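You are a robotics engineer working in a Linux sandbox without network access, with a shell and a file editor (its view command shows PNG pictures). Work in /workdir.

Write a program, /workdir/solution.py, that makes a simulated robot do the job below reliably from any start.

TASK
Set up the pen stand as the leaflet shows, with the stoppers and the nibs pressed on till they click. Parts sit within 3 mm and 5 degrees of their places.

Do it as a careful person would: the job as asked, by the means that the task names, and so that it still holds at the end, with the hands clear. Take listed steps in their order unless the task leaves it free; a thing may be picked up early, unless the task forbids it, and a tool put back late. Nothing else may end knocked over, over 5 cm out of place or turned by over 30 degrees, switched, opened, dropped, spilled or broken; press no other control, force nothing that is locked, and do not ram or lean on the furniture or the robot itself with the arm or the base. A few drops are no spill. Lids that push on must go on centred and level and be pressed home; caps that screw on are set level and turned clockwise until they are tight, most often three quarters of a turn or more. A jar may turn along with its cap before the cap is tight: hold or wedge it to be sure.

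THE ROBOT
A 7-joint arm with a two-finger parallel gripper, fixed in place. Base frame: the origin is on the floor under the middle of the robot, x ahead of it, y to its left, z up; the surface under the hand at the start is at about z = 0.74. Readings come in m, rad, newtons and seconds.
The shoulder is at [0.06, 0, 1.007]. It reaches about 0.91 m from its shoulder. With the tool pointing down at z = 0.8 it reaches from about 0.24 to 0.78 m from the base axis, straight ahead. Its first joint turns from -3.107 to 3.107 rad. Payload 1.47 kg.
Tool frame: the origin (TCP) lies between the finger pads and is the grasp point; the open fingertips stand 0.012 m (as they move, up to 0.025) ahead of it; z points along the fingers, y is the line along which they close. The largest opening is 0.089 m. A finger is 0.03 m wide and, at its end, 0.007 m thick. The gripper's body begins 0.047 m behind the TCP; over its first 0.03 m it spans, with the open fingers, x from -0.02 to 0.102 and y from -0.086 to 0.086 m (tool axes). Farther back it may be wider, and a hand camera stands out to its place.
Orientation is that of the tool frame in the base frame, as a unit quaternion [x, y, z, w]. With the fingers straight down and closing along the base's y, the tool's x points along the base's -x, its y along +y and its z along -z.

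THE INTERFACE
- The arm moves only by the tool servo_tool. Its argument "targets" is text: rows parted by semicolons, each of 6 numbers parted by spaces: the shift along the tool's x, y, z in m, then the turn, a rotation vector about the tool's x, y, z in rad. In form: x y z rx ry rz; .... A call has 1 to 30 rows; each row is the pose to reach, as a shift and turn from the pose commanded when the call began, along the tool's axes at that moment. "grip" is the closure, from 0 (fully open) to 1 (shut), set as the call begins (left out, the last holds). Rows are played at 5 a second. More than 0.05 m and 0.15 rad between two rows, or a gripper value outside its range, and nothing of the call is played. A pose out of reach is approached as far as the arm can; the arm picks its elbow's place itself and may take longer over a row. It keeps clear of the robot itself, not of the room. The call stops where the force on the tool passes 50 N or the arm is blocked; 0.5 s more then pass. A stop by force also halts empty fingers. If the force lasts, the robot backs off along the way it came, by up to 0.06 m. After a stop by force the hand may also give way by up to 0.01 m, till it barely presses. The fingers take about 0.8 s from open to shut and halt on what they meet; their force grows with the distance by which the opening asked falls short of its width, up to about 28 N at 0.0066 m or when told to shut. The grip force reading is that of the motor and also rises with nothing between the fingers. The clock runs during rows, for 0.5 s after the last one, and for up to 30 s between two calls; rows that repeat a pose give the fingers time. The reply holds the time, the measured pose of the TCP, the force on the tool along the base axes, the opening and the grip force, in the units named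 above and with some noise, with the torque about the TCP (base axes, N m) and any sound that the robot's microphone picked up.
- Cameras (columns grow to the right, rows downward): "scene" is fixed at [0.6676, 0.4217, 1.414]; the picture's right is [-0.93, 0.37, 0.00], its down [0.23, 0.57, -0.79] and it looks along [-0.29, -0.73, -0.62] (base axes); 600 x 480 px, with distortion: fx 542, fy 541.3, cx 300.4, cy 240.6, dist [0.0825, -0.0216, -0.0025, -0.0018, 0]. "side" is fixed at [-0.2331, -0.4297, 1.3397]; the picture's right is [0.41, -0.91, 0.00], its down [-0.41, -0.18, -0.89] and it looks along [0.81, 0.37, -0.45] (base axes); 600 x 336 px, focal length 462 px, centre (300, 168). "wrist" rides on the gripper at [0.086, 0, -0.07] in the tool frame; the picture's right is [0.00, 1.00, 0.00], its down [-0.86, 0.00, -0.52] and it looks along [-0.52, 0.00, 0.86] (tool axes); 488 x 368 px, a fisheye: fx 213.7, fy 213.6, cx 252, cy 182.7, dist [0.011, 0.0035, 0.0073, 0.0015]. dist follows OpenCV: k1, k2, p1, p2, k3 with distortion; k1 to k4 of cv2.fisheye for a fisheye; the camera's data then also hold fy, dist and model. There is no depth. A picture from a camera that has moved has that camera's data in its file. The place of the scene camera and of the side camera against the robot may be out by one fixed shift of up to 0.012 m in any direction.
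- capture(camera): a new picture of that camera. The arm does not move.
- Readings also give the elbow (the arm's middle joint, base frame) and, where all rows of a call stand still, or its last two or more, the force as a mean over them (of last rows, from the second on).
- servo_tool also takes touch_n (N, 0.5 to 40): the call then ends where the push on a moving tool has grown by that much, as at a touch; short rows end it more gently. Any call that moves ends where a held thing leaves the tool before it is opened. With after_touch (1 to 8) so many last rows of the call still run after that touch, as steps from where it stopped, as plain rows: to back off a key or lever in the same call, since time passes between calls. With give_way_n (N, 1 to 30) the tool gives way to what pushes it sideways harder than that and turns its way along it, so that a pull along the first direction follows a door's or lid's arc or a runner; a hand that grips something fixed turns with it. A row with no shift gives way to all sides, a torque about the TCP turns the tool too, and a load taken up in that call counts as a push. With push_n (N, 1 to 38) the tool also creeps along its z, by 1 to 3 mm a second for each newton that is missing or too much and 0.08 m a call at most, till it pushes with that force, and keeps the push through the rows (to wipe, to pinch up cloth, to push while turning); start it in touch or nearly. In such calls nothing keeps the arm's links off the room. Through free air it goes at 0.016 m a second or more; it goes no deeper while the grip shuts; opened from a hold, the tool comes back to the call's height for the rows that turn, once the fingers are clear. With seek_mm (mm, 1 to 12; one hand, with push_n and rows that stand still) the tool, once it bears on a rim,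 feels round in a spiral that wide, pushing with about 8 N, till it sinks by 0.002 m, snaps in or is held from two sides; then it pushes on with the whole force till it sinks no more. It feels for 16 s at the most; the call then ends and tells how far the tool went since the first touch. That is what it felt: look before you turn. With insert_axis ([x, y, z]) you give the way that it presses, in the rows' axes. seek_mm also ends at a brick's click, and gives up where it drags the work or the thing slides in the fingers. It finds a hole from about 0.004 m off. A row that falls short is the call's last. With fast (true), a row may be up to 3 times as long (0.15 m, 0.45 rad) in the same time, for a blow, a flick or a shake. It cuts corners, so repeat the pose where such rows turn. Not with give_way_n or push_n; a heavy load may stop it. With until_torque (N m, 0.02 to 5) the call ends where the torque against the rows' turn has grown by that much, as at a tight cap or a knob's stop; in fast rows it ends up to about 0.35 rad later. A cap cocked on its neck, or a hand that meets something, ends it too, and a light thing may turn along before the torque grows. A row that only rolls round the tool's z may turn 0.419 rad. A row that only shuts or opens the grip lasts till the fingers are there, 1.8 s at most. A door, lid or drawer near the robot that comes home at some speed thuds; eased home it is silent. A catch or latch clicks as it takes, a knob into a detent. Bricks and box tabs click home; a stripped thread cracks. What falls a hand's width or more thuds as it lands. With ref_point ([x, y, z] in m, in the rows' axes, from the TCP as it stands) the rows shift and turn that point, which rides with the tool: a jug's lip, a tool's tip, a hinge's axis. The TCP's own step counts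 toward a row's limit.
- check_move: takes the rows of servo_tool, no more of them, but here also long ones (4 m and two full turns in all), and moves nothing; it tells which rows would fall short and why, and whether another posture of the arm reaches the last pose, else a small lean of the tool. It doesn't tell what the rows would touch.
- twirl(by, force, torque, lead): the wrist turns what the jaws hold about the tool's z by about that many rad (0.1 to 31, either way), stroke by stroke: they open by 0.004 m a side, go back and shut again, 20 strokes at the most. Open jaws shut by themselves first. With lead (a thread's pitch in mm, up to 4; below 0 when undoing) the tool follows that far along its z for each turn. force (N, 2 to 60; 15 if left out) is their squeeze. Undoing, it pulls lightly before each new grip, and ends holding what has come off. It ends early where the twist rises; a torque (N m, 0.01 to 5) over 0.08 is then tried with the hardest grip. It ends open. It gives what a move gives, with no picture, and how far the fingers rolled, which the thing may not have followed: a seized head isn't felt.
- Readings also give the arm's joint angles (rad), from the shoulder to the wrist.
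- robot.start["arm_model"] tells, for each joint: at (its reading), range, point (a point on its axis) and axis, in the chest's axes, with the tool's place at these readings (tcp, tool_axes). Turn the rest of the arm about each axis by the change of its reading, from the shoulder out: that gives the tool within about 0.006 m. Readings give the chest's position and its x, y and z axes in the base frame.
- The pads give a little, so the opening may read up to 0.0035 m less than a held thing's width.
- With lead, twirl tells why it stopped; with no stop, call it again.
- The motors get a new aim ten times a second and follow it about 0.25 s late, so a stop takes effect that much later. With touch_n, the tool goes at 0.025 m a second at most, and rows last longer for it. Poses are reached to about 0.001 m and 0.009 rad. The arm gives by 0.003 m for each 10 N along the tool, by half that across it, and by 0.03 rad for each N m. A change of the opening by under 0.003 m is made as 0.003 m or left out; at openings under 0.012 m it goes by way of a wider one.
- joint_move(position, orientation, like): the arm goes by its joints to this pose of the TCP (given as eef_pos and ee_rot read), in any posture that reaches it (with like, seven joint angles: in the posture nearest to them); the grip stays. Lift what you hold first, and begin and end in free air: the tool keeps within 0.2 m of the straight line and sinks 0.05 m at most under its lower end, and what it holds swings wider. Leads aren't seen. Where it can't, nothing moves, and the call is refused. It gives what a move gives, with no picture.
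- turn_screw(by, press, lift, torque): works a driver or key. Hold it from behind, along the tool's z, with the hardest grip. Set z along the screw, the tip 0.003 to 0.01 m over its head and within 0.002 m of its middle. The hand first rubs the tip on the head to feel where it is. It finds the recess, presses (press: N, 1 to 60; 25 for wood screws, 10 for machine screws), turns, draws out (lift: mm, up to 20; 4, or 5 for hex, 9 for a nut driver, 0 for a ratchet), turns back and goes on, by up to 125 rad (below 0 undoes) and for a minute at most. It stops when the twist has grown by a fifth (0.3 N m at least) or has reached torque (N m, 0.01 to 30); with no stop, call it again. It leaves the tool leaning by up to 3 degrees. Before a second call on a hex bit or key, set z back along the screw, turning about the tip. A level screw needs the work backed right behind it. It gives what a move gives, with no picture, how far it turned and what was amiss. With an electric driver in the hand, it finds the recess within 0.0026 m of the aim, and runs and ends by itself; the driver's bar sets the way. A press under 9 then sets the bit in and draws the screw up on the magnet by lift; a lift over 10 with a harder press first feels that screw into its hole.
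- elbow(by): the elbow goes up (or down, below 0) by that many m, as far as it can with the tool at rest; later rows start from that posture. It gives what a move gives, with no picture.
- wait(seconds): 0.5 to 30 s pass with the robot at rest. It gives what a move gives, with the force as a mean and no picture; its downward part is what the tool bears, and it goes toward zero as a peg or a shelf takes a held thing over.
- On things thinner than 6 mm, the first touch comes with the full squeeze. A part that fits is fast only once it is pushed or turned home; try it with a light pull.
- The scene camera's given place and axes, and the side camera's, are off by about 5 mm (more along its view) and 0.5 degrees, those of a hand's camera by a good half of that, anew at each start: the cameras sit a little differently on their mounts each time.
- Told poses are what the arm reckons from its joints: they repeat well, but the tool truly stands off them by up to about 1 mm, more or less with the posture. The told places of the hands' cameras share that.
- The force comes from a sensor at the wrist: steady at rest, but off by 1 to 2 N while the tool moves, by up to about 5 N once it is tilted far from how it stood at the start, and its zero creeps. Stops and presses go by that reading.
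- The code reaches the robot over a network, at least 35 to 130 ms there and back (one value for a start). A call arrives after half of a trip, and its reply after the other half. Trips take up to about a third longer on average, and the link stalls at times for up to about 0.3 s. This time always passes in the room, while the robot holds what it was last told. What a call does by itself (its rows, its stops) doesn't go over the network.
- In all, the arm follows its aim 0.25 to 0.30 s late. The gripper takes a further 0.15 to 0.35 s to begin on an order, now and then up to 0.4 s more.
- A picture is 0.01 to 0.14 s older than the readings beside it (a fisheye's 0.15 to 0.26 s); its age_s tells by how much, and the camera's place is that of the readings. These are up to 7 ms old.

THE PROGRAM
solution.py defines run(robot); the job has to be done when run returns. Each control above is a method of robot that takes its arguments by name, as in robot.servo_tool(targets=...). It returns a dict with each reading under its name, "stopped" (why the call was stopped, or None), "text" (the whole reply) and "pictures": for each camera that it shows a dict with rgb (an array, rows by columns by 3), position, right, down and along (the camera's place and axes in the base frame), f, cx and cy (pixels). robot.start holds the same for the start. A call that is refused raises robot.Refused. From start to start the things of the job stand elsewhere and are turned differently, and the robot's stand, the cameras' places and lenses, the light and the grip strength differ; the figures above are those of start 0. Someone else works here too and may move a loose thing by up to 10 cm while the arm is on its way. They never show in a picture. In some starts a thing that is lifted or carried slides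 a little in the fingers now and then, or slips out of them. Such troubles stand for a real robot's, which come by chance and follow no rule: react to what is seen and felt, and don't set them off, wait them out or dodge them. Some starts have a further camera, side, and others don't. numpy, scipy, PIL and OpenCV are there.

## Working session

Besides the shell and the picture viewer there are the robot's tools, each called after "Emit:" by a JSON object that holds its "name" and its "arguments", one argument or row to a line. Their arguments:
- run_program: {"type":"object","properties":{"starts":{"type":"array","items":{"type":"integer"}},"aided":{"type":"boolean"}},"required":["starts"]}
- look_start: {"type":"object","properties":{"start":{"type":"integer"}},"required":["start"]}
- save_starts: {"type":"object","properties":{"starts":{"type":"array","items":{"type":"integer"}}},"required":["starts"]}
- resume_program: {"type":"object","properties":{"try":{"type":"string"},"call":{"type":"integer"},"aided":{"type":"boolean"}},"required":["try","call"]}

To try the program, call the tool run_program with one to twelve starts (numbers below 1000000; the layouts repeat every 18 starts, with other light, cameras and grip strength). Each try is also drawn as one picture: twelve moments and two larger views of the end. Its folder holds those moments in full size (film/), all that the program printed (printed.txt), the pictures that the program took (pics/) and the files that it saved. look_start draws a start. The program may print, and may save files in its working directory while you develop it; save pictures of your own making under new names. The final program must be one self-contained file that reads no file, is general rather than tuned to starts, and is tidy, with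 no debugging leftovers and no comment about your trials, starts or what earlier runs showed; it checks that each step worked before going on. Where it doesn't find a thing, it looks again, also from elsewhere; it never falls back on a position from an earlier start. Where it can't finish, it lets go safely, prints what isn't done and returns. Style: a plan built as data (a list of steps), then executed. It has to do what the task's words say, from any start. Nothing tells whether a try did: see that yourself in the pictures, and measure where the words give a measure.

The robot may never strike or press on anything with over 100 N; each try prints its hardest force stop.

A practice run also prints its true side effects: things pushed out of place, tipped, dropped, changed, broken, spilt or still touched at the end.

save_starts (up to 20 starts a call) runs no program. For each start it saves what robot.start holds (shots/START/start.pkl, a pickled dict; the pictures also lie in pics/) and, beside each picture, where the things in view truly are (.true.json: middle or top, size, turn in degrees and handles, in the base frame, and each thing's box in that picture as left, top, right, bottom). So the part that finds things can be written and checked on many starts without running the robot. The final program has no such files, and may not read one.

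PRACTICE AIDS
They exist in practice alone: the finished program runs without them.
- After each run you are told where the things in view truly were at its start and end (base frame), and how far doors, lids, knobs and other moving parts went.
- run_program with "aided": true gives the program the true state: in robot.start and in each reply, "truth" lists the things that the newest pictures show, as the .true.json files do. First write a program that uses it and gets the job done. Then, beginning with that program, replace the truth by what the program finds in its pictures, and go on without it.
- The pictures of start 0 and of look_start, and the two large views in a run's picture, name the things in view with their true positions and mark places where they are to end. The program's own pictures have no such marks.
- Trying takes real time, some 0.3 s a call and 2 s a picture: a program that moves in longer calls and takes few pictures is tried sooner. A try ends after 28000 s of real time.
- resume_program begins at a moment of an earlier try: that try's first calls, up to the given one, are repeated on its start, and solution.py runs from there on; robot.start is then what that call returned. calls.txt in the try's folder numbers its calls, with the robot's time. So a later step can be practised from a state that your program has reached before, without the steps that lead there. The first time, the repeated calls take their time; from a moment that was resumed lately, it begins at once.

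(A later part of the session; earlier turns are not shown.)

```bash
cd /workdir && ls src dev && wc -l src/*.py && cat src/50_job.py
```

```text
dev:
around.sh
base.py
build.sh
cam.py
col.pkl
col.py
col2.py
col3.py
col4.py
colB.pkl
cov.py
dbg.py
e1.py
e2.py
e3.py
e4.py
e5.py
e6.py
ed.py
f1.py
f2.py
f3.py
f4.py
f5.py
fin.py
fitted.pkl
g1.py
g10.py
g2.py
g3.py
g4.py
g5.py
g9.py
h1.py
h2.py
h3.py
ins.py
k1.py
k2.py
k3.py
k4.py
k5.py
k6.py
k7.py
k8.py
k9.py
lib.py
logwrap.py
m1.png
m1.py
m2.png
mkscenes.py
mont.py
mv.py
n1.py
n2.py
n3.py
n4.py
n5.py
n6.py
n7.py
n8.py
nibs
p1.py
p2.py
r1.py
r2.py
r3.py
r4.py
scenes
shapefit.py
show.sh
sl.py
t1.py
t2.py
tr.sh
unused.py
v7.py

src:
10_shapes.py
20_view.py
25_find.py
27_scene.py
30_arm.py
40_plan.py
50_job.py
  361 src/10_shapes.py
  189 src/20_view.py
  425 src/25_find.py
  120 src/27_scene.py
  147 src/30_arm.py
  278 src/40_plan.py
  450 src/50_job.py
 1970 total


# ------------------------------------------------------------------- the job

# How each part goes in: the depth from first touch to home and the miss that it forgives (mm),
# the push that counts as a touch, and the most that it is pressed with till it clicks (N).
Fitting = namedtuple('Fitting', 'depth catch touch press')
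FITS = {'inkwell': Fitting(14, 1.6, 5, 0), 'stopper': Fitting(7, 1, 5, 33), 'black holder': Fitting(34, 2.2, 4, 0),
        'red holder': Fitting(34, 2.2, 4, 0), 'nib': Fitting(8.4, 1.1, 2, 22)}
AWKWARD = 14
LOOKOUTS = [(0.45, 0.1, 1.07), (0.45, -0.15, 1.07), (0.42, 0.33, 1.07), (0.58, 0.1, 1.07)]
ROUNDS = [[(0, -0.06, -2.4), (0, 0.06, -0.8), (0, -0.06, 0.8), (0, 0.06, 2.4)],
          [(-0.1, -0.17, 0), (0.08, -0.15, 1.6), (0.08, 0.15, -1.6), (-0.1, 0.17, 2.7)],
          [(-0.1, 0.22, 1.4), (0, -0.28, 1.4), (0, -0.1, 0), (0.1, 0.1, 0)]]
MOST_TOUCHES = 26


def likeliest_offset(misses, catch):
    """How far off its reckoned place a hole most likely is, given the offsets at which it has been missed."""
    offsets = grid(*[np.linspace(-4.5, 4.5, 37) * catch] * 2, [0])
    odds = (1 + dot(offsets, offsets) / (1.7 * catch) ** 2) ** -2
    for miss in misses:
        odds *= 1 - 0.9 * np.exp(-(norm((offsets - miss)[:, :2]) / catch) ** 4)
    return offsets[gaussian_filter(odds.reshape(37, 37), 2).argmax()]


class Worker:
    """Carries out the steps of a plan."""

    def __init__(self, robot, plan):
        self.arm, self.plan = Arm(robot), plan
        self.scene, self.fresh = None, False
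        self.part, self.hold, self.lay = None, None, False
        self.pressed, self.refuted = set(), []

    # Moving

    def obstacles(self):
        return self.scene.things if self.scene else []

    def load(self):
        return self.hold.pose(self.part.solids[0].skin(5 * MM)) if self.part else None

    def check_grip(self):
        if self.part and (self.arm.lost_load or abs(self.arm.gap - self.hold.width) > max(4 * MM, self.hold.width / 4)):
            kind, self.part, self.fresh = self.part.kind, None, False
            raise Trouble(f'the {kind} is no longer between the fingers')

    def follow(self, poses, **options):
        """Move; a touch that was asked for ends the move and gives True, any other stop is trouble."""
        arrived = self.arm.follow(poses, **options)
        self.check_grip()
        if not arrived and not ('touch_n' in options and self.arm.touched):
            raise Trouble(f'the arm stopped: {self.arm.stopped}')
        return not arrived

    def move(self, pose, step=0.012, **options):
        return self.follow(slide(self.arm.tool, pose, step), **options)

    def settle(self, pose):
        """Move, and again if the hand has come to rest beside the pose."""
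        for _ in range(3):
            self.move(pose)
            if norm((self.arm.tool.p - pose.p)[:2]) < 0.45 * MM:
                break

    def travel(self, pose):
        if self.arm.twisted:
            self.arm.untwist()
        self.follow(route(self.arm.tool, pose, self.arm.gap, self.obstacles(), self.load()))
        self.arm.raise_elbow()

    def rise(self, by=LIFT):
        """Straight up, as far as the arm reaches."""
        poses = slide(self.arm.tool, self.arm.tool.shifted(by * Z), 0.01)
        self.follow([pose for pose, slack in zip(poses, slack_of(poses)) if slack > -6 * MM] or poses[:1])

    # Looking

    def look_from(self, place, roll):
        """A list of one picture from about this place, or of none if the hand can't go there."""
        for rise, inward in grid((0, 0.03, 0.07, 0.12), (0, 0.05, 0.1)):
            p = np.array(place) + rise * Z - inward * unit([*place[:2], 0])
            pose = Pose(p, tool_axes(p, -Z, np.array(roll)))
            if slack_of([pose])[0] > 0 and clearance([pose], [self.arm.gap], self.obstacles(), self.load())[0] > 0.018:
                self.travel(pose)
                return [self.arm.look()]
        return []

    def look_for_board(self, views):
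        """Look from high up, from one place after another till the board shows; adds the pictures to the views."""
        for place in LOOKOUTS:
            views += self.look_from(place, -2.7)
            self.arm.camera.balance(views)
            board = find_board(views)
            if board:
                self.arm.open_to(FULL_GAP)
                return board
        raise Trouble('the board is not in sight')

    def survey(self, attempt):
        """Look at the table from several sides, and from more while anything is missing; no two attempts look alike."""
        views = []
        board = self.scene.get('board') if self.part else self.look_for_board(views)
        middle = board.pose.p + turn(2.4 * attempt * Z) @ (min(0.012 * attempt, 0.04) * X)
        for stations in ROUNDS:
            for x, y, roll in stations:
                views += self.look_from((middle[0] + x, middle[1] + y, 0.965), roll)
            try:
                self.scene = Scene(self.plan, views, self.part and self.part.kind, self.refuted)
                self.fresh = True
                if self.scene.complete:
                    break
            except Trouble:
                if stations is ROUNDS[-1]:
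                    raise

    def check_surroundings(self, view):
        """Anything loose that is plainly not where it was calls for a new survey."""
        for thing in self.scene.loose('inkwell', 'stopper', 'red holder') + [self.scene.get('base')]:
            suits, contrast, _, pixels = colour_check(thing, [view], self.scene.things + [self.part] * bool(self.part))
            if pixels > 250 and suits < 0.5 and contrast < 0.1 and self.scene.trust(thing) == 1:
                self.refuted.append(thing.middle)
                raise Trouble(f'the {thing.kind} is not where it was')

    def inspect_hold(self):
        """See how the part sits between the fingers now, unless it is too small for that; returns the picture."""
        view, tool = self.arm.look(), self.arm.tool
        self.part.pose = tool @ self.hold.pose
        pads = tool.shifted(tool.axis * (tip_of(self.arm.gap) - 7 * MM))
        swings = self.lay and self.part.kind != 'stopper'
        if self.part.kind != 'nib' and follow_slide(self.part, view, self.scene.things, pads, swings):
            self.hold = self.hold._replace(pose=tool.inverse() @ self.part.pose)
        self.part.pose = tool @ self.hold.pose
        return view

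    def inspect_carrier(self, step, views):
        """Fit the base, and then, from its place on the base, the thing that the held part goes on."""
        base, carrier = self.scene.placed['base'], self.scene.placed[step.on]
        others, before = self.scene.things + [self.part], base.pose
        sure = refit(base, views, others, ([3 * MM, 3 * MM, 1e-5, 1e-4, 1e-4, 0.01], np.eye(3)), (), SHORT_REACHES)
        if sure < 0.45:
            base.pose = before
        if carrier is not base:
            carrier.pose = self.scene.seat(next(s for s in self.plan if s.name == step.on))
            sure = confirm(carrier, views, others, seated=True)
        if sure < SURE:
            raise Trouble(f'the {step.on} is not where it was')

    # Handling

    def take(self, part, transfer, lift=True):
        """Grip a part. Gives False, with nothing done, if the close look shows that it needs another grip."""
        hold = transfer.hold
        self.arm.open_to(opening_at(transfer.pick, hold.width, self.scene.without(part))[1])
        self.travel(transfer.pick.shifted(LIFT * Z))
        view = self.arm.look()
        before, middle, seated = part.pose, part.middle, part in self.scene.placed.values()
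        if confirm(part, [view], self.scene.things, seated) < SURE:
            part.pose = before
            self.refuted.append(part.middle)
            raise Trouble(f'the {part.kind} is not where it was')
        self.check_surroundings(view)
        if angle(before.axis, part.pose.axis) > 25 * DEG:
            return False
        swing = between(before.axis, part.pose.axis) * (not part.standing)
        picks = [Pose(part.middle, turn(share * swing)) @ transfer.pick.shifted(-middle) for share in (1, 0.6, 0.3, 0)]
        pick = picks[np.argmax(np.minimum(slack_of(picks), 0))]
        self.settle(pick.shifted(25 * MM * Z))
        if self.move(pick, step=0.005, touch_n=4) and self.arm.tool.p[2] > pick.p[2] + 2.5 * MM:
            raise Trouble(f'the fingers met something over the {part.kind}')
        self.arm.open_to(0)
        pose = self.arm.tool.inverse() @ part.pose
        middle = pose(hold.pose.local((tip_of(hold.width) - 7 * MM) * Z)[2] * Z)
        squared = hold.pose.axis if abs(hold.pose.axis[1]) > 0.5 else pose.axis * (1, 0, 1)
        level = Pose(middle * (1, 0, 1), turn(between(pose.axis, squared))) @ Pose(-middle)
        self.part, self.hold, self.lay = part, hold._replace(pose=level @ pose), not part.standing
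        self.arm.sounds.clear()
        self.check_grip()
        if lift:
            self.scene.things.remove(part)
            self.rise()
            self.inspect_hold()
        return True

    def aim(self, goal, near):
        """The tool pose, about as `near`, that puts the held part at the goal; the part's spin is left free."""
        axis = (near @ self.hold.pose).axis
        R = turn(between(axis, goal.axis)) @ near.R
        return Pose(goal.p - R @ self.hold.pose.p, R)

    def release(self):
        """Open, withdraw, and return the part that was held."""
        part, self.part = self.part, None
        part.pose = self.arm.tool @ self.hold.pose
        self.arm.open_to(opening_at(self.arm.tool, self.hold.width, self.scene.without(part))[1])
        self.rise()
        return part

    def set_down(self, goal, near):
        """Put the held part down at a free place, and see that it stays there."""
        self.travel(self.aim(goal, near).shifted(LIFT * Z))
        self.check_surroundings(self.inspect_hold())
        place = self.aim(goal, near)
        self.move(place.shifted(22 * MM * Z))
        self.lower(place, 3)
        part = self.release()
        part.pose = Pose([*part.pose.p[:2], goal.p[2]], turn(between(part.pose.axis, goal.axis)) @ part.pose.R)
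        sure = confirm(part, [self.arm.look()], self.scene.things)
        self.scene.things.append(part)
        if sure < SURE:
            raise Trouble(f'the {part.kind} did not stay as it was put down')

    def put_away(self):
        """Put the held part down on a free place, as nearly upright as the hold allows."""
        for tilt in resting_tilts(self.part.kind, 180):
            for _, goal in free_places(self.scene, self.part, tilt):
                leg = Leg(goal, self.hold, self.scene.things)
                _, k = cheapest([leg])
                if k is not None:
                    return self.set_down(goal, leg.tool(k))
        raise Trouble(f'there is no place to put the {self.part.kind} down')

    def put_below(self):
        """Put the held part down on whatever is under it."""
        self.move(self.arm.tool.shifted((TABLE_Z - self.arm.tool.p[2]) * Z), step=0.005, touch_n=3)
        self.release()

    def lower(self, home, touch):
        """Go down towards a pose till something is touched; returns how far above it that is."""
        self.move(home.shifted(-6 * MM * Z), step=0.003, touch_n=touch)
        return self.arm.tool.p[2] - home.p[2]

    def line_up(self, step, near):
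        """Bring the held part over its place, looking on the way down; returns the tool's pose for its home."""
        fitting = FITS[step.kind]
        self.travel(self.aim(self.scene.seat(step), near).shifted(max(LIFT, (fitting.depth + 22) * MM) * Z))
        view = self.inspect_hold()
        self.inspect_carrier(step, [view])
        self.check_surroundings(view)
        closer = self.aim(self.scene.seat(step), near).shifted((fitting.depth + 12) * MM * Z)
        self.move(closer, step=0.005, touch_n=fitting.touch)
        self.inspect_carrier(step, [view, self.inspect_hold()])
        return self.aim(self.scene.seat(step), near)

    def insert(self, step, home):
        """Lower the held part into its place, feeling round for it where it lands on the rim.

        The part may hang lower in the fingers than is known, so the highest touch is taken as the rim.
        """
        fitting = FITS[step.kind]
        rim, hover, touches, offset = fitting.depth * MM, self.arm.tool.p[2] - home.p[2], [], 0 * Z
        for _ in range(MOST_TOUCHES):
            self.settle(home.shifted(offset + hover * Z))
            self.lower(home.shifted(offset), fitting.touch)
            touches.append(self.arm.tool(self.hold.pose.p) - home(self.hold.pose.p))
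            if touches[-1][2] < rim - 3 * MM:
                break
            rim = max(rim, touches[-1][2])
            hover = rim + min(fitting.depth + 2, 10) * MM
            self.move(Pose([*self.arm.tool.p[:2], home.p[2] + hover], home.R))
            hits = [touch * (1, 1, 0) for touch in touches if touch[2] < rim - 3 * MM]
            offset = hits[len(touches) % len(hits)] if hits else likeliest_offset(touches, fitting.catch * MM)
        else:
            raise Trouble(f'the {step.kind} does not go into its place')
        for _ in range(2):
            if self.arm.tool.p[2] - home.p[2] > 3 * MM and not fitting.press:
                self.lower(Pose([*self.arm.tool.p[:2], home.p[2]], home.R), fitting.touch + 2)

    def press(self, step):
        """Press the held part straight down, a little harder each time, till it clicks, and ease off.

        Says whether it clicked or bore the whole push.
        """
        start, idle = self.arm.tool, self.arm.force[2]

        def nudge(down):
            self.move(Pose([*start.p[:2], self.arm.tool.p[2] - down], start.R))
            return self.arm.force[2] - idle

        push = nudge(3 * MM)
        for _ in range(22):
            if self.arm.heard_click or push > FITS[step.kind].press or start.p[2] - self.arm.tool.p[2] > 7 * MM:
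                break
            push = nudge(2 * MM)
        home = self.arm.heard_click or push > FITS[step.kind].press
        for _ in range(6):
            if push > 3:
                push = nudge(-min(0.4 * push, 5) * MM)
        return home

    # Steps

    def done(self, step):
        return step.name in self.scene.placed and (step.name in self.pressed or not FITS[step.kind].press)

    def choose(self, step):
        """A loose part for the step and what to do with it: into its place if it can go there, else nearer to upright.

        Whatever lies in the way at that place comes first, then what lies close to it.
        """
        seat, awkward = self.scene.seat(step), []

        def precedence(part):
            far = norm(part.middle - seat.p)
            return far + round(part.pose.tilt) * (far > 0.05)

        parts = self.scene.blockers(step)[:1] or sorted(self.scene.loose(step.kind), key=precedence)
        for part in parts:
            things = self.scene.without(part)
            upright = part.pose.tilt < 35 * DEG
            grips = (GRIPS if upright else STEADY_GRIPS).get(part.kind)
            if grips and part.kind == step.kind:
                transfer = plan_transfer(part, grips, [(0, seat)], things, keep_facing=upright and part.kind == 'nib')
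                if transfer:
                    return part, transfer, True
            for tilt in resting_tilts(part.kind, part.pose.tilt / DEG + 15):
                transfer = plan_transfer(part, GRIPS[part.kind], free_places(self.scene, part, tilt), things)
                if transfer and transfer.cost < AWKWARD:
                    return part, transfer, False
                awkward += [(part, transfer, False)] if transfer else []
        if awkward:
            return awkward[0]
        raise Trouble(f'no {step.kind} can be reached' if parts else f'no {step.kind} is in sight')

    def seat_held(self, step, near):
        """Put the held part into its place, press it home if the hold suits that, and let go."""
        self.pressed.discard(step.name)
        self.insert(step, self.line_up(step, near))
        if FITS[step.kind].press and self.arm.tool.tilt > 140 * DEG:
            self.press(step)
        if self.arm.heard_click:
            self.pressed.add(step.name)
        elif FITS[step.kind].press:
            if norm(((self.arm.tool @ self.hold.pose).p - self.scene.seat(step).p)[:2]) > 4.5 * MM:
                raise Trouble(f'the {step.kind} has come down beside its place')
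        self.check_seated(step, self.release())

    def check_seated(self, step, part):
        """The step counts as placed only when a new picture shows the part in its place."""
        seat = self.scene.seat(step)
        part.pose = Pose(seat.p, turn(between(part.pose.axis, seat.axis)) @ part.pose.R)
        self.scene.placed.pop(step.name, None)
        self.scene.things = self.scene.without(part)
        sure = confirm(part, [self.arm.look()], self.scene.things, seated=True)
        if sure < SURE or not self.scene.is_home(part, step):
            raise Trouble(f'the {step.name} is not seen in its place')
        self.scene.place(part, step)

    def advance(self, step):
        """Do the next thing that the step needs."""
        if self.part:
            leg = Leg(self.scene.seat(step), self.hold, self.scene.things)
            facing = np.where(np.arange(len(SPINS)) == 0, 0, 5 * (step.kind == 'nib'))
            _, k = cheapest([leg], facing)
            if k is None or self.part.kind != step.kind or step.name in self.scene.placed or self.scene.blockers(step):
                return self.put_away()
            return self.seat_held(step, leg.tool(k))
        if step.name in self.scene.placed:
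            part = self.scene.placed[step.name]
            transfer = plan_press(part, self.scene.without(part))
            if not transfer:
                raise Trouble(f'the {step.name} cannot be reached')
            self.take(part, transfer, lift=False)
            if self.press(step):
                self.pressed.add(step.name)
            return self.check_seated(step, self.release())
        part, transfer, to_seat = self.choose(step)
        if self.take(part, transfer) and not to_seat:
            self.set_down(transfer.goal, transfer.place)

    @contextmanager
    def reporting(self, doing):
        """Print any trouble, and go on."""
        try:
            yield
        except (Trouble, self.arm.robot.Refused) as trouble:
            print(f'While {doing}: {trouble}')

    def recover(self):
        """After trouble: open an empty hand a little and lift the hand clear."""
        self.fresh = False
        with self.reporting('backing off'):
            if not self.part and self.arm.gap < 20 * MM:
                self.arm.open_to(20 * MM)
            self.rise()

    def work(self):
        """Go through the plan in its order, and look it over at the end; returns the steps that are not done."""
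        tries, troubles, looked_over = Counter(), Counter(), False
        while troubles[None] < MOST_TROUBLES:
            step = None
            try:
                if not self.fresh:
                    self.survey(troubles.total())
                    looked_over = True
                step = next((s for s in self.plan if s.on in self.scene.placed and not self.done(s)
                             and tries[s] < MOST_TRIES and troubles[s] < MOST_TROUBLES), None)
                if step:
                    tries[step] += 1
                    looked_over = False
                    self.advance(step)
                elif self.part:
                    self.put_away()
                elif looked_over:
                    break
                else:
                    self.fresh = False
            except (Trouble, self.arm.robot.Refused) as trouble:
                print(f'Looking again: {trouble}')
                troubles[step] += 1
                self.recover()
        return [step for step in self.plan if not (self.scene and self.done(step))]

    def finish(self):
        """Leave nothing in the hand and the hand clear of the work."""
        for let_go in (self.put_away, self.put_below):
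            if self.part:
                with self.reporting('letting go'):
                    let_go()
        with self.reporting('withdrawing'):
            self.rise()
            self.look_from(LOOKOUTS[0], -2.7)


def resting_tilts(kind, most):
    """The tilts, up to `most`, at which a part can be put down."""
    return [tilt for tilt in REST_TILTS[kind] if tilt < min(most, 150)]


# A step puts a part of a kind on the base or on an earlier step's part, at a place (mm) in that one's frame.
Step = namedtuple('Step', 'name kind on at')
MOST_TRIES, MOST_TROUBLES = 14, 5
PLAN = [
    Step('left inkwell', 'inkwell', 'base', (*WELLS[0], WELL_FLOOR)),
    Step('right inkwell', 'inkwell', 'base', (*WELLS[1], WELL_FLOOR)),
    Step('left stopper', 'stopper', 'left inkwell', (0, 0, 26)),
    Step('right stopper', 'stopper', 'right inkwell', (0, 0, 26)),
    Step('black holder', 'black holder', 'base', (*SOCKETS[0], SLATE_TOP)),
    Step('red holder', 'red holder', 'base', (*SOCKETS[1], SLATE_TOP)),
    Step('left nib', 'nib', 'black holder', (0, 0, 120.6)),
    Step('right nib', 'nib', 'red holder', (0, 0, 120.6)),
]


def run(robot):
    worker = Worker(robot, PLAN)
    undone = worker.work()
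    worker.finish()
    print('Not done: ' + ', '.join(step.name for step in undone) if undone else 'The pen stand is set up.')
```

```bash
cd /workdir && cat src/30_arm.py src/40_plan.py
```

```text
# ------------------------------------------------------------------- the arm

SHOULDER = np.array([0.06, 0, 1.007])
UPPER_ARM, FOREARM, FOREARM_DROOP = 0.2977, 0.3512, 12.75 * DEG
WRIST_BACK, WRIST_ASIDE = 0.2468, 0.076
ROLL_LIMIT = 2.85
CAMERA = Pose((0.086, 0, -0.0695), np.stack([Y, turn(-31.1 * DEG * Y) @ -X, turn(-31.1 * DEG * Y) @ Z], 1))


def posture(p, z):
    """The arm with its elbow up, for TCP places p and tool directions z (any number).

    Returns the elbow, the wrist centre, the direction from that towards the
    tool's axis, and how far inside its reach the arm is (below 0: outside).
    A straight wrist counts as out of reach, as the arm flips over there.
    """
    flange = p - WRIST_BACK * z
    wrist = flange - WRIST_ASIDE * unit((flange - SHOULDER) * (1, 1, 0))
    for _ in range(5):
        line = wrist - SHOULDER
        span, out = norm(line), unit(line * (1, 1, 0))
        lift = np.arcsin(line[..., 2] / span) + np.arccos(
            np.clip((span ** 2 + UPPER_ARM ** 2 - FOREARM ** 2) / (2 * span * UPPER_ARM), -1, 1))
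        elbow = SHOULDER + UPPER_ARM * (np.cos(lift)[..., None] * out + np.sin(lift)[..., None] * Z)
        slope = np.arcsin(unit(wrist - elbow)[..., 2]) - FOREARM_DROOP
        forearm = np.cos(slope)[..., None] * out + np.sin(slope)[..., None] * Z
        outward = np.cross(z, np.cross(Z, out))
        bend = dot(forearm, outward)
        aside = unit(square_to(forearm, z) + outward * np.maximum(0.1 - bend, 0)[..., None])
        wrist = flange - WRIST_ASIDE * aside
    line = wrist - SHOULDER
    kink = np.hypot(np.maximum(bend, 0), dot(z, np.cross(Z, out))) + 1.5 * np.minimum(bend, 0)
    slack = np.min([UPPER_ARM + FOREARM - 0.009 - norm(line), norm(line[..., :2]) - 0.15,
                    0.1 * (2.35 - angle(forearm, z)), 0.1 * (kink - 0.25)], 0)
    return elbow, wrist, aside, slack


def slack_of(poses):
    return posture(np.array([pose.p for pose in poses]), np.array([pose.axis for pose in poses]))[3]


def roll_of(p, R):
    """The last joint's angle for tool poses, and how far inside its reach the arm is."""
    _, _, aside, slack = posture(p, R[..., 2])
    return np.arctan2(-dot(aside, R[..., 1]), dot(aside, R[..., 0])), slack


def tool_axes(p, z, roll):
    aside = posture(p, z)[2]
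    x = np.cos(roll)[..., None] * aside + np.sin(roll)[..., None] * np.cross(z, aside)
    return np.stack([x, np.cross(z, x), z], -1)


def sweep(a, b, step=0.036, swing=0.11):
    """Tool poses from a to b on a straight line; the last joint never passes its stop."""
    rolls = [roll_of(e.p, e.R)[0] for e in (a, b)]
    count = int(max(norm(b.p - a.p) / step, (abs(rolls[1] - rolls[0]) + angle(a.axis, b.axis)) / swing)) + 1
    while True:
        t = np.linspace(0, 1, count + 1)
        p, z = a.p + t[:, None] * (b.p - a.p), unit(a.axis + t[:, None] * (b.axis - a.axis))
        R = tool_axes(p, z, rolls[0] + t * (rolls[1] - rolls[0]))
        if norm(turn_of(R[:-1].transpose(0, 2, 1) @ R[1:])).max() < 1.15 * swing or count > 150:
            return [Pose(*e) for e in zip(p[1:], R[1:])]
        count += 1 + count // 4


def slide(a, b, step):
    """Tool poses from a to a nearby b."""
    by = turn_of(b.R @ a.R.T)
    count = int(max(norm(b.p - a.p) / step, norm(by) / 0.1)) + 1
    return [Pose(a.p + t * (b.p - a.p), turn(t * by) @ a.R) for t in np.linspace(0, 1, count + 1)[1:]]


class Arm:
    """The robot's controls, in terms of poses."""

    def __init__(self, robot):
        self.robot, self.camera = robot, Camera()
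        self.sightings, self.sounds = [], []
        self.read(robot.start)

    def read(self, reply):
        self.tool = Pose(reply['eef_pos'], Rotation.from_quat(reply['ee_rot']).as_matrix())
        self.force, self.gap = np.array(reply['ft_force']), reply['finger_gap']
        self.elbow, self.joints, self.stopped = np.array(reply['elbow']), reply['joint angles'], reply['stopped']
        self.sounds += [line for line in reply['text'].splitlines() if line.startswith('heard')]

    @property
    def touched(self):
        return 'changed by as much' in (self.stopped or '')

    @property
    def lost_load(self):
        return 'left the tool' in (self.stopped or '')

    @property
    def heard_click(self):
        return any(word in sound for sound in self.sounds for word in ('snap', 'click'))

    def follow(self, poses, rest=1, **options):
        """Play the poses; says whether all of them were played."""
        poses = poses + poses[-1:] * rest
        for k in range(0, len(poses), 30):
            rows = [self.tool.inverse() @ pose for pose in poses[k:k + 30]]
            text = '; '.join(' '.join(f'{v:.5f}' for v in (*row.p, *turn_of(row.R))) for row in rows)
            self.read(self.robot.servo_tool(targets=text, **options))
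            left = self.tool.inverse() @ poses[k:k + 30][-1]
            if not self.stopped and (norm(left.p) > 9 * MM or norm(turn_of(left.R)) > 4 * DEG):
                self.stopped = 'it fell short of its aim'
            if self.stopped:
                return False
        return True

    def raise_elbow(self):
        """The elbow drifts aside and down as the hand rolls; the paths are planned with it up."""
        if norm(self.elbow - posture(self.tool.p, self.tool.axis)[0]) > 0.04:
            self.read(self.robot.elbow(by=0.2))

    @property
    def twisted(self):
        """The arm is not in the posture that the paths are planned for."""
        roll = roll_of(self.tool.p, self.tool.R)[0]
        return abs(self.joints[4]) > 2.3 or self.joints[5] < -0.3 or abs(self.joints[6] - roll) > 2.2

    def untwist(self):
        """Rise, and go by the joints to the arm's usual posture."""
        self.follow(slide(self.tool, self.tool.shifted(max(1.03 - self.tool.p[2], 0) * Z), 0.02))
        bearing = heading(self.tool.p - SHOULDER)
        p = SHOULDER + turn(bearing * Z) @ (0.4, 0, 0.09)
        quaternion = Rotation.from_matrix(tool_axes(p, -Z, np.array(0))).as_quat()
        self.read(self.robot.joint_move(position=p.tolist(), orientation=quaternion.tolist(),
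                                        like=[float(bearing), -0.19, 0, 1.9, 0, 1.43, 0]))

    def open_to(self, gap):
        self.follow([self.tool], rest=0, grip=float(np.clip(1 - gap / FULL_GAP, 0, 1)))

    def look(self):
        """A picture from the wrist, in the frame in which the TCP is told."""
        picture = self.robot.capture(camera='wrist')['pictures']['wrist']
        axes = Rotation.from_matrix(np.stack([picture[k] for k in ('right', 'down', 'along')], 1)).as_matrix()
        self.sightings.append((self.tool.R, picture['position'] - self.tool(CAMERA.p)))
        rows = np.vstack([np.hstack([R, np.eye(3)]) for R, _ in self.sightings])
        apart = np.linalg.solve(rows.T @ rows + np.diag([0.5, 0.5, 0.5, 0.05, 0.05, 0.05]),
                                rows.T @ np.concatenate([d for _, d in self.sightings]))
        return View(picture, Pose(picture['position'] - apart[3:], axes), self.camera, self.tool, self.gap)


# ------------------------------------------------------- choosing grasps and paths

# Where a part may be gripped: from and to which height, its width there, how far the fingertips may
# reach past the middle of that stretch, best first (all in mm), whether it is taken by its two ends,
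# and the least share of the stretch that the pads must cover.
Grip = namedtuple('Grip', 'low high width depths ends cover', defaults=[False, 0.45])
KNOB = Grip(17.2, 26.4, 14.8, (8.5, 6, 3.5, 11.5))
SHAFT = (Grip(104.3, 120.6, 12.2, (10, 7, 4.5, 3, 2)), Grip(76, 92, 11.2, (4.5, 2.5)), Grip(46, 62, 10, (4, 2.5)),
         Grip(6, 22, 8.8, (3.5, 2)))
WAIST = (Grip(72, 96, 11.2, (7, 4.5, 3.8, 10), cover=0.85),)
GRIPS = {'inkwell': (Grip(17.4, 31, 41.6, (7, 4.5, 2, 10)), Grip(0, 33, 33, (8, 5.5, 3, 11), True)),
         'stopper': (KNOB, Grip(7, 10.2, 29.2, (7, 4.5, 2, 10))),
         'black holder': SHAFT, 'red holder': SHAFT,
         'nib': (Grip(6, 18, 8, (4.5, 2.8, 2, 1.2, 7.5)), Grip(14, 24, 8, (2.8, 1.5)))}
# A part that lies goes straight to its place only in a grip in which it does not swing.
STEADY_GRIPS = {'black holder': WAIST, 'red holder': WAIST, 'nib': GRIPS['nib']}
PRESS_GRIPS = {'stopper': (KNOB,), 'nib': (Grip(21, 31, 7.6, (5.5, 3, 8.5)),)}
Hold = namedtuple('Hold', 'cost pose width')
Transfer = namedtuple('Transfer', 'cost hold pick place goal')
LIFT = 45 * MM
SPINS = turn(np.arange(0, 360, 5)[:, None] * DEG * Z)


@lru_cache(maxsize=None)
def hand_points(*gaps):
    """Points on the hand at these openings, in the tool frame, and the room that each of them is to keep."""
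    groups = [(box.skin(8 * MM), 4 * MM) for box in PALM[:1] + FITTINGS] + [(PALM[1].skin(14 * MM), 6 * MM)]
    for gap in gaps:
        boxes = fingers(gap)
        groups += [(box.skin(5.5 * MM), 0) for box in boxes[:4]] + [(box.skin(9 * MM), 2 * MM) for box in boxes[4:]]
    return np.vstack([points for points, _ in groups]), np.concatenate([np.full(len(p), room) for p, room in groups])


@lru_cache(maxsize=None)
def hand_corners(gap):
    """Fewer points on the hand, for a first check."""
    boxes = fingers(gap) + PALM + FITTINGS
    return np.vstack([box.skin(0.02) for box in boxes[:2]] + [box.skin(1) for box in boxes[2:]])


def distances(points, things, within):
    """How far the points are from the table and the things, as far as that is less than `within`."""
    least = points[..., 2] - TABLE_Z
    for thing in things:
        near = norm(points - thing.middle) < thing.radius + within
        if near.any():
            least[near] = np.minimum(least[near], thing.distance(points[near]) - 4 * MM * (thing.kind == 'leaflet'))
    return least


def clearance(tools, gaps, things, load=None):
    """For each tool pose, how near the hand, the arm and the points of a load come to the table or a thing."""
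    points, room = hand_points(*(round(gap, 3) for gap in gaps))
    if load is not None:
        points, room = np.vstack([points, load]), np.r_[room, np.zeros(len(load))]
    p, R = np.array([tool.p for tool in tools]), np.array([tool.R for tool in tools])
    elbow, wrist, _, _ = posture(p, R[..., 2])
    links = np.stack([p - WRIST_BACK * R[..., 2], wrist, 0.7 * wrist + 0.3 * elbow, 0.4 * wrist + 0.6 * elbow], 1)
    points = np.concatenate([points @ R.transpose(0, 2, 1) + p[:, None], links], 1)
    room = np.r_[room, [0.065] * 4]
    return np.minimum((distances(points, things, room + 0.02) - room).min(1), 0.02)


def opening_at(tool, width, things):
    """How crowded a grip at this pose is, as a cost, and how far the fingers can open round it."""
    for extra, play in ((0, 12 * MM), (2.5, 6 * MM)):
        gaps = width, width + play
        room = clearance([tool], gaps, things)[0]
        if room > 0.5 * MM:
            room = min(room, *clearance([tool.shifted(up * LIFT * Z) for up in (0.4, 1)], gaps, things))
        if room > 0.5 * MM:
            return extra + 3 * max(0, 1 - room / (6 * MM)) ** 2, width + play
    return np.inf, width + play


@lru_cache(maxsize=None)
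def holds_of(kind, grips):
    """The ways to hold a part; a hold's pose is that of the part in the tool frame."""
    part, holds = Thing(kind, Pose()), []
    for rank, grip in enumerate(grips):
        width = grip.width * MM
        tip, stretch = tip_of(width), np.linspace(grip.low, grip.high, 9)[:, None] * MM * Z
        turns = [turn(pitch * DEG * Y) @ np.diag([1, -1, -1]) for pitch in range(-162, 163, 6)]
        for R in [turn(side * 90 * DEG * X) for side in (-1, 1)] if grip.ends else turns:
            for aside, depth in grid((0, -5, 5, -10, 10, -13, 13), grip.depths):
                pose = Pose(np.array([aside * MM, 0, tip - depth * MM]) - stretch[4] @ R, R.T)
                x, _, z = pose(stretch).T
                covered = np.mean((np.abs(x) < 13.5 * MM) & (z < tip - 1 * MM))
                if covered > grip.cover and part.distance(pose.local(hand_points(width + 2 * MM)[0])).min() > 0.6 * MM:
                    cost = abs(aside) / 12 + abs(depth - grip.depths[0]) / 8 + 1.5 * max(3.5 - depth, 0)
                    holds.append(Hold(cost + 3 * (1 - covered) + 2 * rank, pose, width))
    return holds


def lean_cost(lean):
    return lean / (25 * DEG) + (lean / (36 * DEG)) ** 3


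def ranked(holds, *poses):
    """The holds, best first, each with the least that it can cost with the part at these poses."""
    pitches = np.array([angle(hold.pose.axis, -Z) for hold in holds])
    least = np.array([hold.cost for hold in holds]) + sum(lean_cost(np.abs(pose.tilt - pitches)) for pose in poses)
    return [(least[k], holds[k]) for k in np.argsort(least)]


class Leg:
    """The tool poses that put a hold on a part at a pose, one for each spin about its axis, with their costs."""

    def __init__(self, pose, hold, things):
        self.things, self.width, self.known = things, hold.width, {}
        back = hold.pose.inverse()
        self.p, self.R = pose(SPINS @ back.p), pose.R @ SPINS @ back.R
        self.lean, self.slant = angle(self.R[..., 2], -Z), np.abs(self.R[:, 2, 1])
        self.corners = hand_corners(hold.width + 6 * MM) @ self.R.transpose(0, 2, 1) + self.p[:, None]
        self.fit = np.flatnonzero((self.corners[..., 2].min(1) > TABLE_Z) & (self.slant < 0.6) & (self.lean < 93 * DEG))

    @cached_property
    def costs(self):
        costs = np.full(len(SPINS), np.inf)
        k = self.fit[distances(self.corners[self.fit], self.things, 0.01).min(1) > 0.5 * MM]
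        if len(k):
            strains = strain(self.p[k] + np.outer((0, LIFT), Z)[:, None], self.R[k]).sum(0)
            costs[k] = strains + lean_cost(self.lean[k]) + 10 * self.slant[k]
        return costs

    def tool(self, k):
        return Pose(self.p[k], self.R[k])

    def crowding(self, k):
        if k not in self.known:
            self.known[k] = opening_at(self.tool(k), self.width, self.things)[0]
        return self.known[k]


def strain(p, R):
    """A cost that grows towards the limits of the arm, and is infinite beyond them."""
    roll, slack = roll_of(p, R)
    cost = 0.03 * np.abs(roll) + np.clip((np.abs(roll) - 2.5) / 0.35, 0, 1) ** 2 + np.clip(1 - slack / 0.03, 0, 1) ** 2
    return np.where((slack > 0) & (np.abs(roll) < ROLL_LIMIT), cost, np.inf)


def cheapest(legs, extra=0.0, limit=np.inf):
    """The spin that suits all these legs best: its cost and its index."""
    costs, best, covered = sum(leg.costs for leg in legs) + extra, (limit, None), set()
    for k in np.argsort(costs):
        if costs[k] + 0.1 >= best[0]:
            break
        if k not in covered:
            cost = costs[k] + sum(leg.crowding(k) for leg in legs)
            best = (cost, k) if cost < best[0] else best
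            covered.update(range(k - 2, k + 3) if np.isfinite(cost) else ())
    return best


def plan_transfer(part, grips, goals, things, keep_facing=False):
    """The best way to take a part to one of the goals (cost, pose), or None."""
    best, impatience = Transfer(np.inf, *[None] * 4), 0
    for least, hold in ranked(holds_of(part.kind, grips), part.pose, goals[0][1]) if goals else ():
        impatience += 0.04 * bool(best.hold)
        if least + goals[0][0] + impatience >= best.cost:
            break
        pick, first = Leg(part.pose, hold, things), Leg(goals[0][1], hold, things)
        if not (len(pick.fit) and len(first.fit)) or len(goals) == 1 and np.isinf(first.costs).all():
            continue
        pick_cost, i = cheapest([pick], hold.cost, best.cost)
        for goal_cost, goal in goals if i is not None else ():
            place = first if goal is goals[0][1] else Leg(goal, hold, things)
            cost, j = cheapest([place], pick_cost + goal_cost + 5 * keep_facing, best.cost)
            if j is not None:
                best = Transfer(cost, hold, pick.tool(i), place.tool(j), goal)
            cost, j = cheapest([pick, place], hold.cost + goal_cost, best.cost) if keep_facing else (0, None)
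            if j is not None:
                best = Transfer(cost, hold, pick.tool(j), place.tool(j), goal)
    return best if best.hold else None


def plan_press(part, things):
    """A hold and a tool pose for pressing a part that sits in its place. A nib is taken by its blade's edges."""
    best = Transfer(np.inf, *[None] * 4)
    for least, hold in ranked(holds_of(part.kind, PRESS_GRIPS[part.kind]), part.pose):
        if least >= best.cost:
            break
        leg = Leg(part.pose, hold, things)
        askew = 1 - np.abs(leg.R[..., 1] @ part.pose.R[:, 0])
        cost, k = cheapest([leg], hold.cost + 12 * askew * (part.kind == 'nib'), best.cost)
        if k is not None:
            best = Transfer(cost, hold, leg.tool(k), leg.tool(k), part.pose)
    return best if best.hold else None


def free_places(scene, part, tilt, count=4):
    """Goals (cost, pose) for putting a part down at a tilt, with room round it and within easy reach."""
    things = scene.without(part)
    points = grid(np.arange(0.3, 0.7, 0.015), scene.get('board').pose.p[1] + np.arange(-0.3, 0.3, 0.015), [TABLE_Z])
    floors = floor_at(points[:, None] + np.vstack([0 * Z, ring_of(10)]) * (part.radius + 5 * MM), things)
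    points[:, 2] = floors[:, 0]
    room = np.min([t.distance(points + 20 * MM * Z) for t in things if t.kind != 'board'], 0) - part.radius
    costs = (3 * np.clip(1 - room / 0.06, 0, 1) ** 2 + 8 * np.abs(norm(points[:, :2]) - 0.5)
             + 2 * norm(points - part.middle) + 0.5 * (points[:, 2] == TABLE_Z))
    costs[(np.ptp(floors, axis=1) > 1 * MM) | (points[:, 2] > TABLE_Z + 15 * MM) | (room < 8 * MM)
          | (within(scene.table, points) < part.radius + 0.04)] = np.inf
    goals = []
    for _ in range(count):
        k = costs.argmin()
        if np.isfinite(costs[k]):
            for swing in (0, -0.8, 0.8, -1.6, 1.6) if tilt else (0,):
                pose = resting(part.kind, points[k], tilt * DEG, heading(points[k]) + swing, points[k, 2]).pose
                goals.append((costs[k] + 0.3 * abs(swing), pose))
        costs[norm(points - points[k]) < 0.05] = np.inf
    return goals


def escapes(scene, part):
    """The straight ways (cost, direction, length) on which a part that lies can slide to more room, best first."""
    things, lengths, radius = scene.without(part), np.arange(0, 0.16, 0.01), part.solids[0].high[0]
    fixtures = [thing for thing in things if thing.kind != 'board']
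    ways = np.vstack([SPINS[::every, 0] @ scene.get(kind).pose.R.T for kind, every in (('base', 3), ('board', 18))])
    ways = unit(ways * (1, 1, 0))
    places = part.middle + lengths[:, None] * ways[:, None]
    free = (distances(places, things, 0.02) > radius - 2 * MM) & (norm(places[..., :2]) < 0.85)
    free &= within(scene.table, places.reshape(-1, 3)).reshape(free.shape) > 0.05
    costs = 8 * lengths + sum(6 * np.clip(1 - distances(places + up * Z, fixtures, room) / room, 0, 1)
                              for up, room in ((0.005, part.radius + 0.02), (0.11, 0.075)))
    costs[:, :2] = np.inf
    costs[~np.logical_and.accumulate(free[:, 1:], 1)[:, np.r_[0, :len(lengths) - 1]]] = np.inf
    return sorted(((c.min(), way, lengths[c.argmin()]) for c, way in zip(costs, ways) if c.min() < np.inf),
                  key=lambda escape: escape[0])


def plan_shove(scene, part):
    """Tool poses from and to which the shut fingertips push a part out of a tight place, or None."""
    things, skin = scene.without(part), part.pose(part.solids[0].skin(2 * MM))
    floor = floor_at(part.middle + ring_of(8) * 2 * MM, things).min()
    tips, best = np.vstack([box.skin(2 * MM) for box in fingers(0)[:2]]), (np.inf, None)
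    leans = [0 * Z] + [lean * DEG * way for lean in (14, 27, 40) for way in SPINS[::9, 0]]
    for escape_cost, way, length in escapes(scene, part):
        frame, pushes = np.stack([way, np.cross(Z, way), Z], 1), []
        for lean, spin in product(leans, SPINS[::18]) if escape_cost < best[0] else ():
            R = turn(lean) @ spin @ np.diag([1, -1, -1])
            ahead, aside, up = (tips @ R.T).T
            height = floor + 1.5 * MM - up.min()
            face = aside[up + height < part.middle[2] + 1.5 * MM]
            back = ((skin - part.middle) @ way).min() - ahead[up + height < skin[:, 2].max()].max() - 4 * MM
            for share in (0.5, 0.15, 0.85):
                p = part.middle + frame @ (back, -face.min() - share * np.ptp(face), height - part.middle[2])
                cost = escape_cost + lean_cost(norm(lean)) + 2 * abs(share - 0.5) + 12 * MM / (np.ptp(face) + 4 * MM)
                pushes.append((cost, Pose(p, frame @ R)))
        path = [LIFT * Z, *(s * way + 3 * MM * Z for s in np.linspace(0, length, 9)), length * way + LIFT * Z]
        for cost, start in sorted(pushes, key=lambda push: push[0]):
            if cost < best[0] and distances(start(hand_corners(0)) + np.array(path)[:, None], things, 0.01).min() > MM:
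                tools = [start.shifted(step) for step in path]
                cost += strain(start.p + path, np.tile(start.R, (len(path), 1, 1))).max()
                if cost < best[0] and clearance(tools, [0], things).min() > 1.5 * MM:
                    best = cost, (start, start.shifted(length * way))
    return best[1]


def route(a, b, gap, things, load=None):
    """Tool poses from a to b that the arm reaches and that keep clear of the things.

    The way is as low and as straight as that allows, and a load is carried at half the pace.
    """
    pace = 0.036 if load is None else 0.018
    need = min(0.012, *(clearance([a, b], [gap], things, load) - 1 * MM))
    slack = min(0, *slack_of([a, b])) - 4 * MM
    detours = grid((0, 0.012, 0.025, 0.05, 0.08, 0.12, 0.17, 0.23, -0.06, -0.12), (0, 0.07), (0, 1))
    for rise, inward, upright in sorted(detours, key=lambda detour: np.abs(detour) @ (1, 1.2, 0.03)):
        stops = [a]
        for end in (a, b):
            p = np.r_[end.p[:2] - inward * unit(end.p[:2]), max(end.p[2], max(a.p[2], b.p[2]) + rise)]
            stops.append(Pose(p, tool_axes(p, -Z if upright else end.axis, roll_of(end.p, end.R)[0])))
        legs = [(c, d) for c, d in zip(stops, stops[1:] + [b]) if norm(d.p - c.p) + norm(turn_of(c.R.T @ d.R)) > 1e-3]
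        fine = [b] + [pose for leg in legs for pose in sweep(*leg, step=0.012, swing=0.07)]
        if slack_of(fine).min() > slack and clearance(fine, [gap], things, load).min() >= need:
            return [pose for leg in legs for pose in (*sweep(*leg, step=pace), leg[1])] or [b]
    raise Trouble('there is no clear way for the hand')
```

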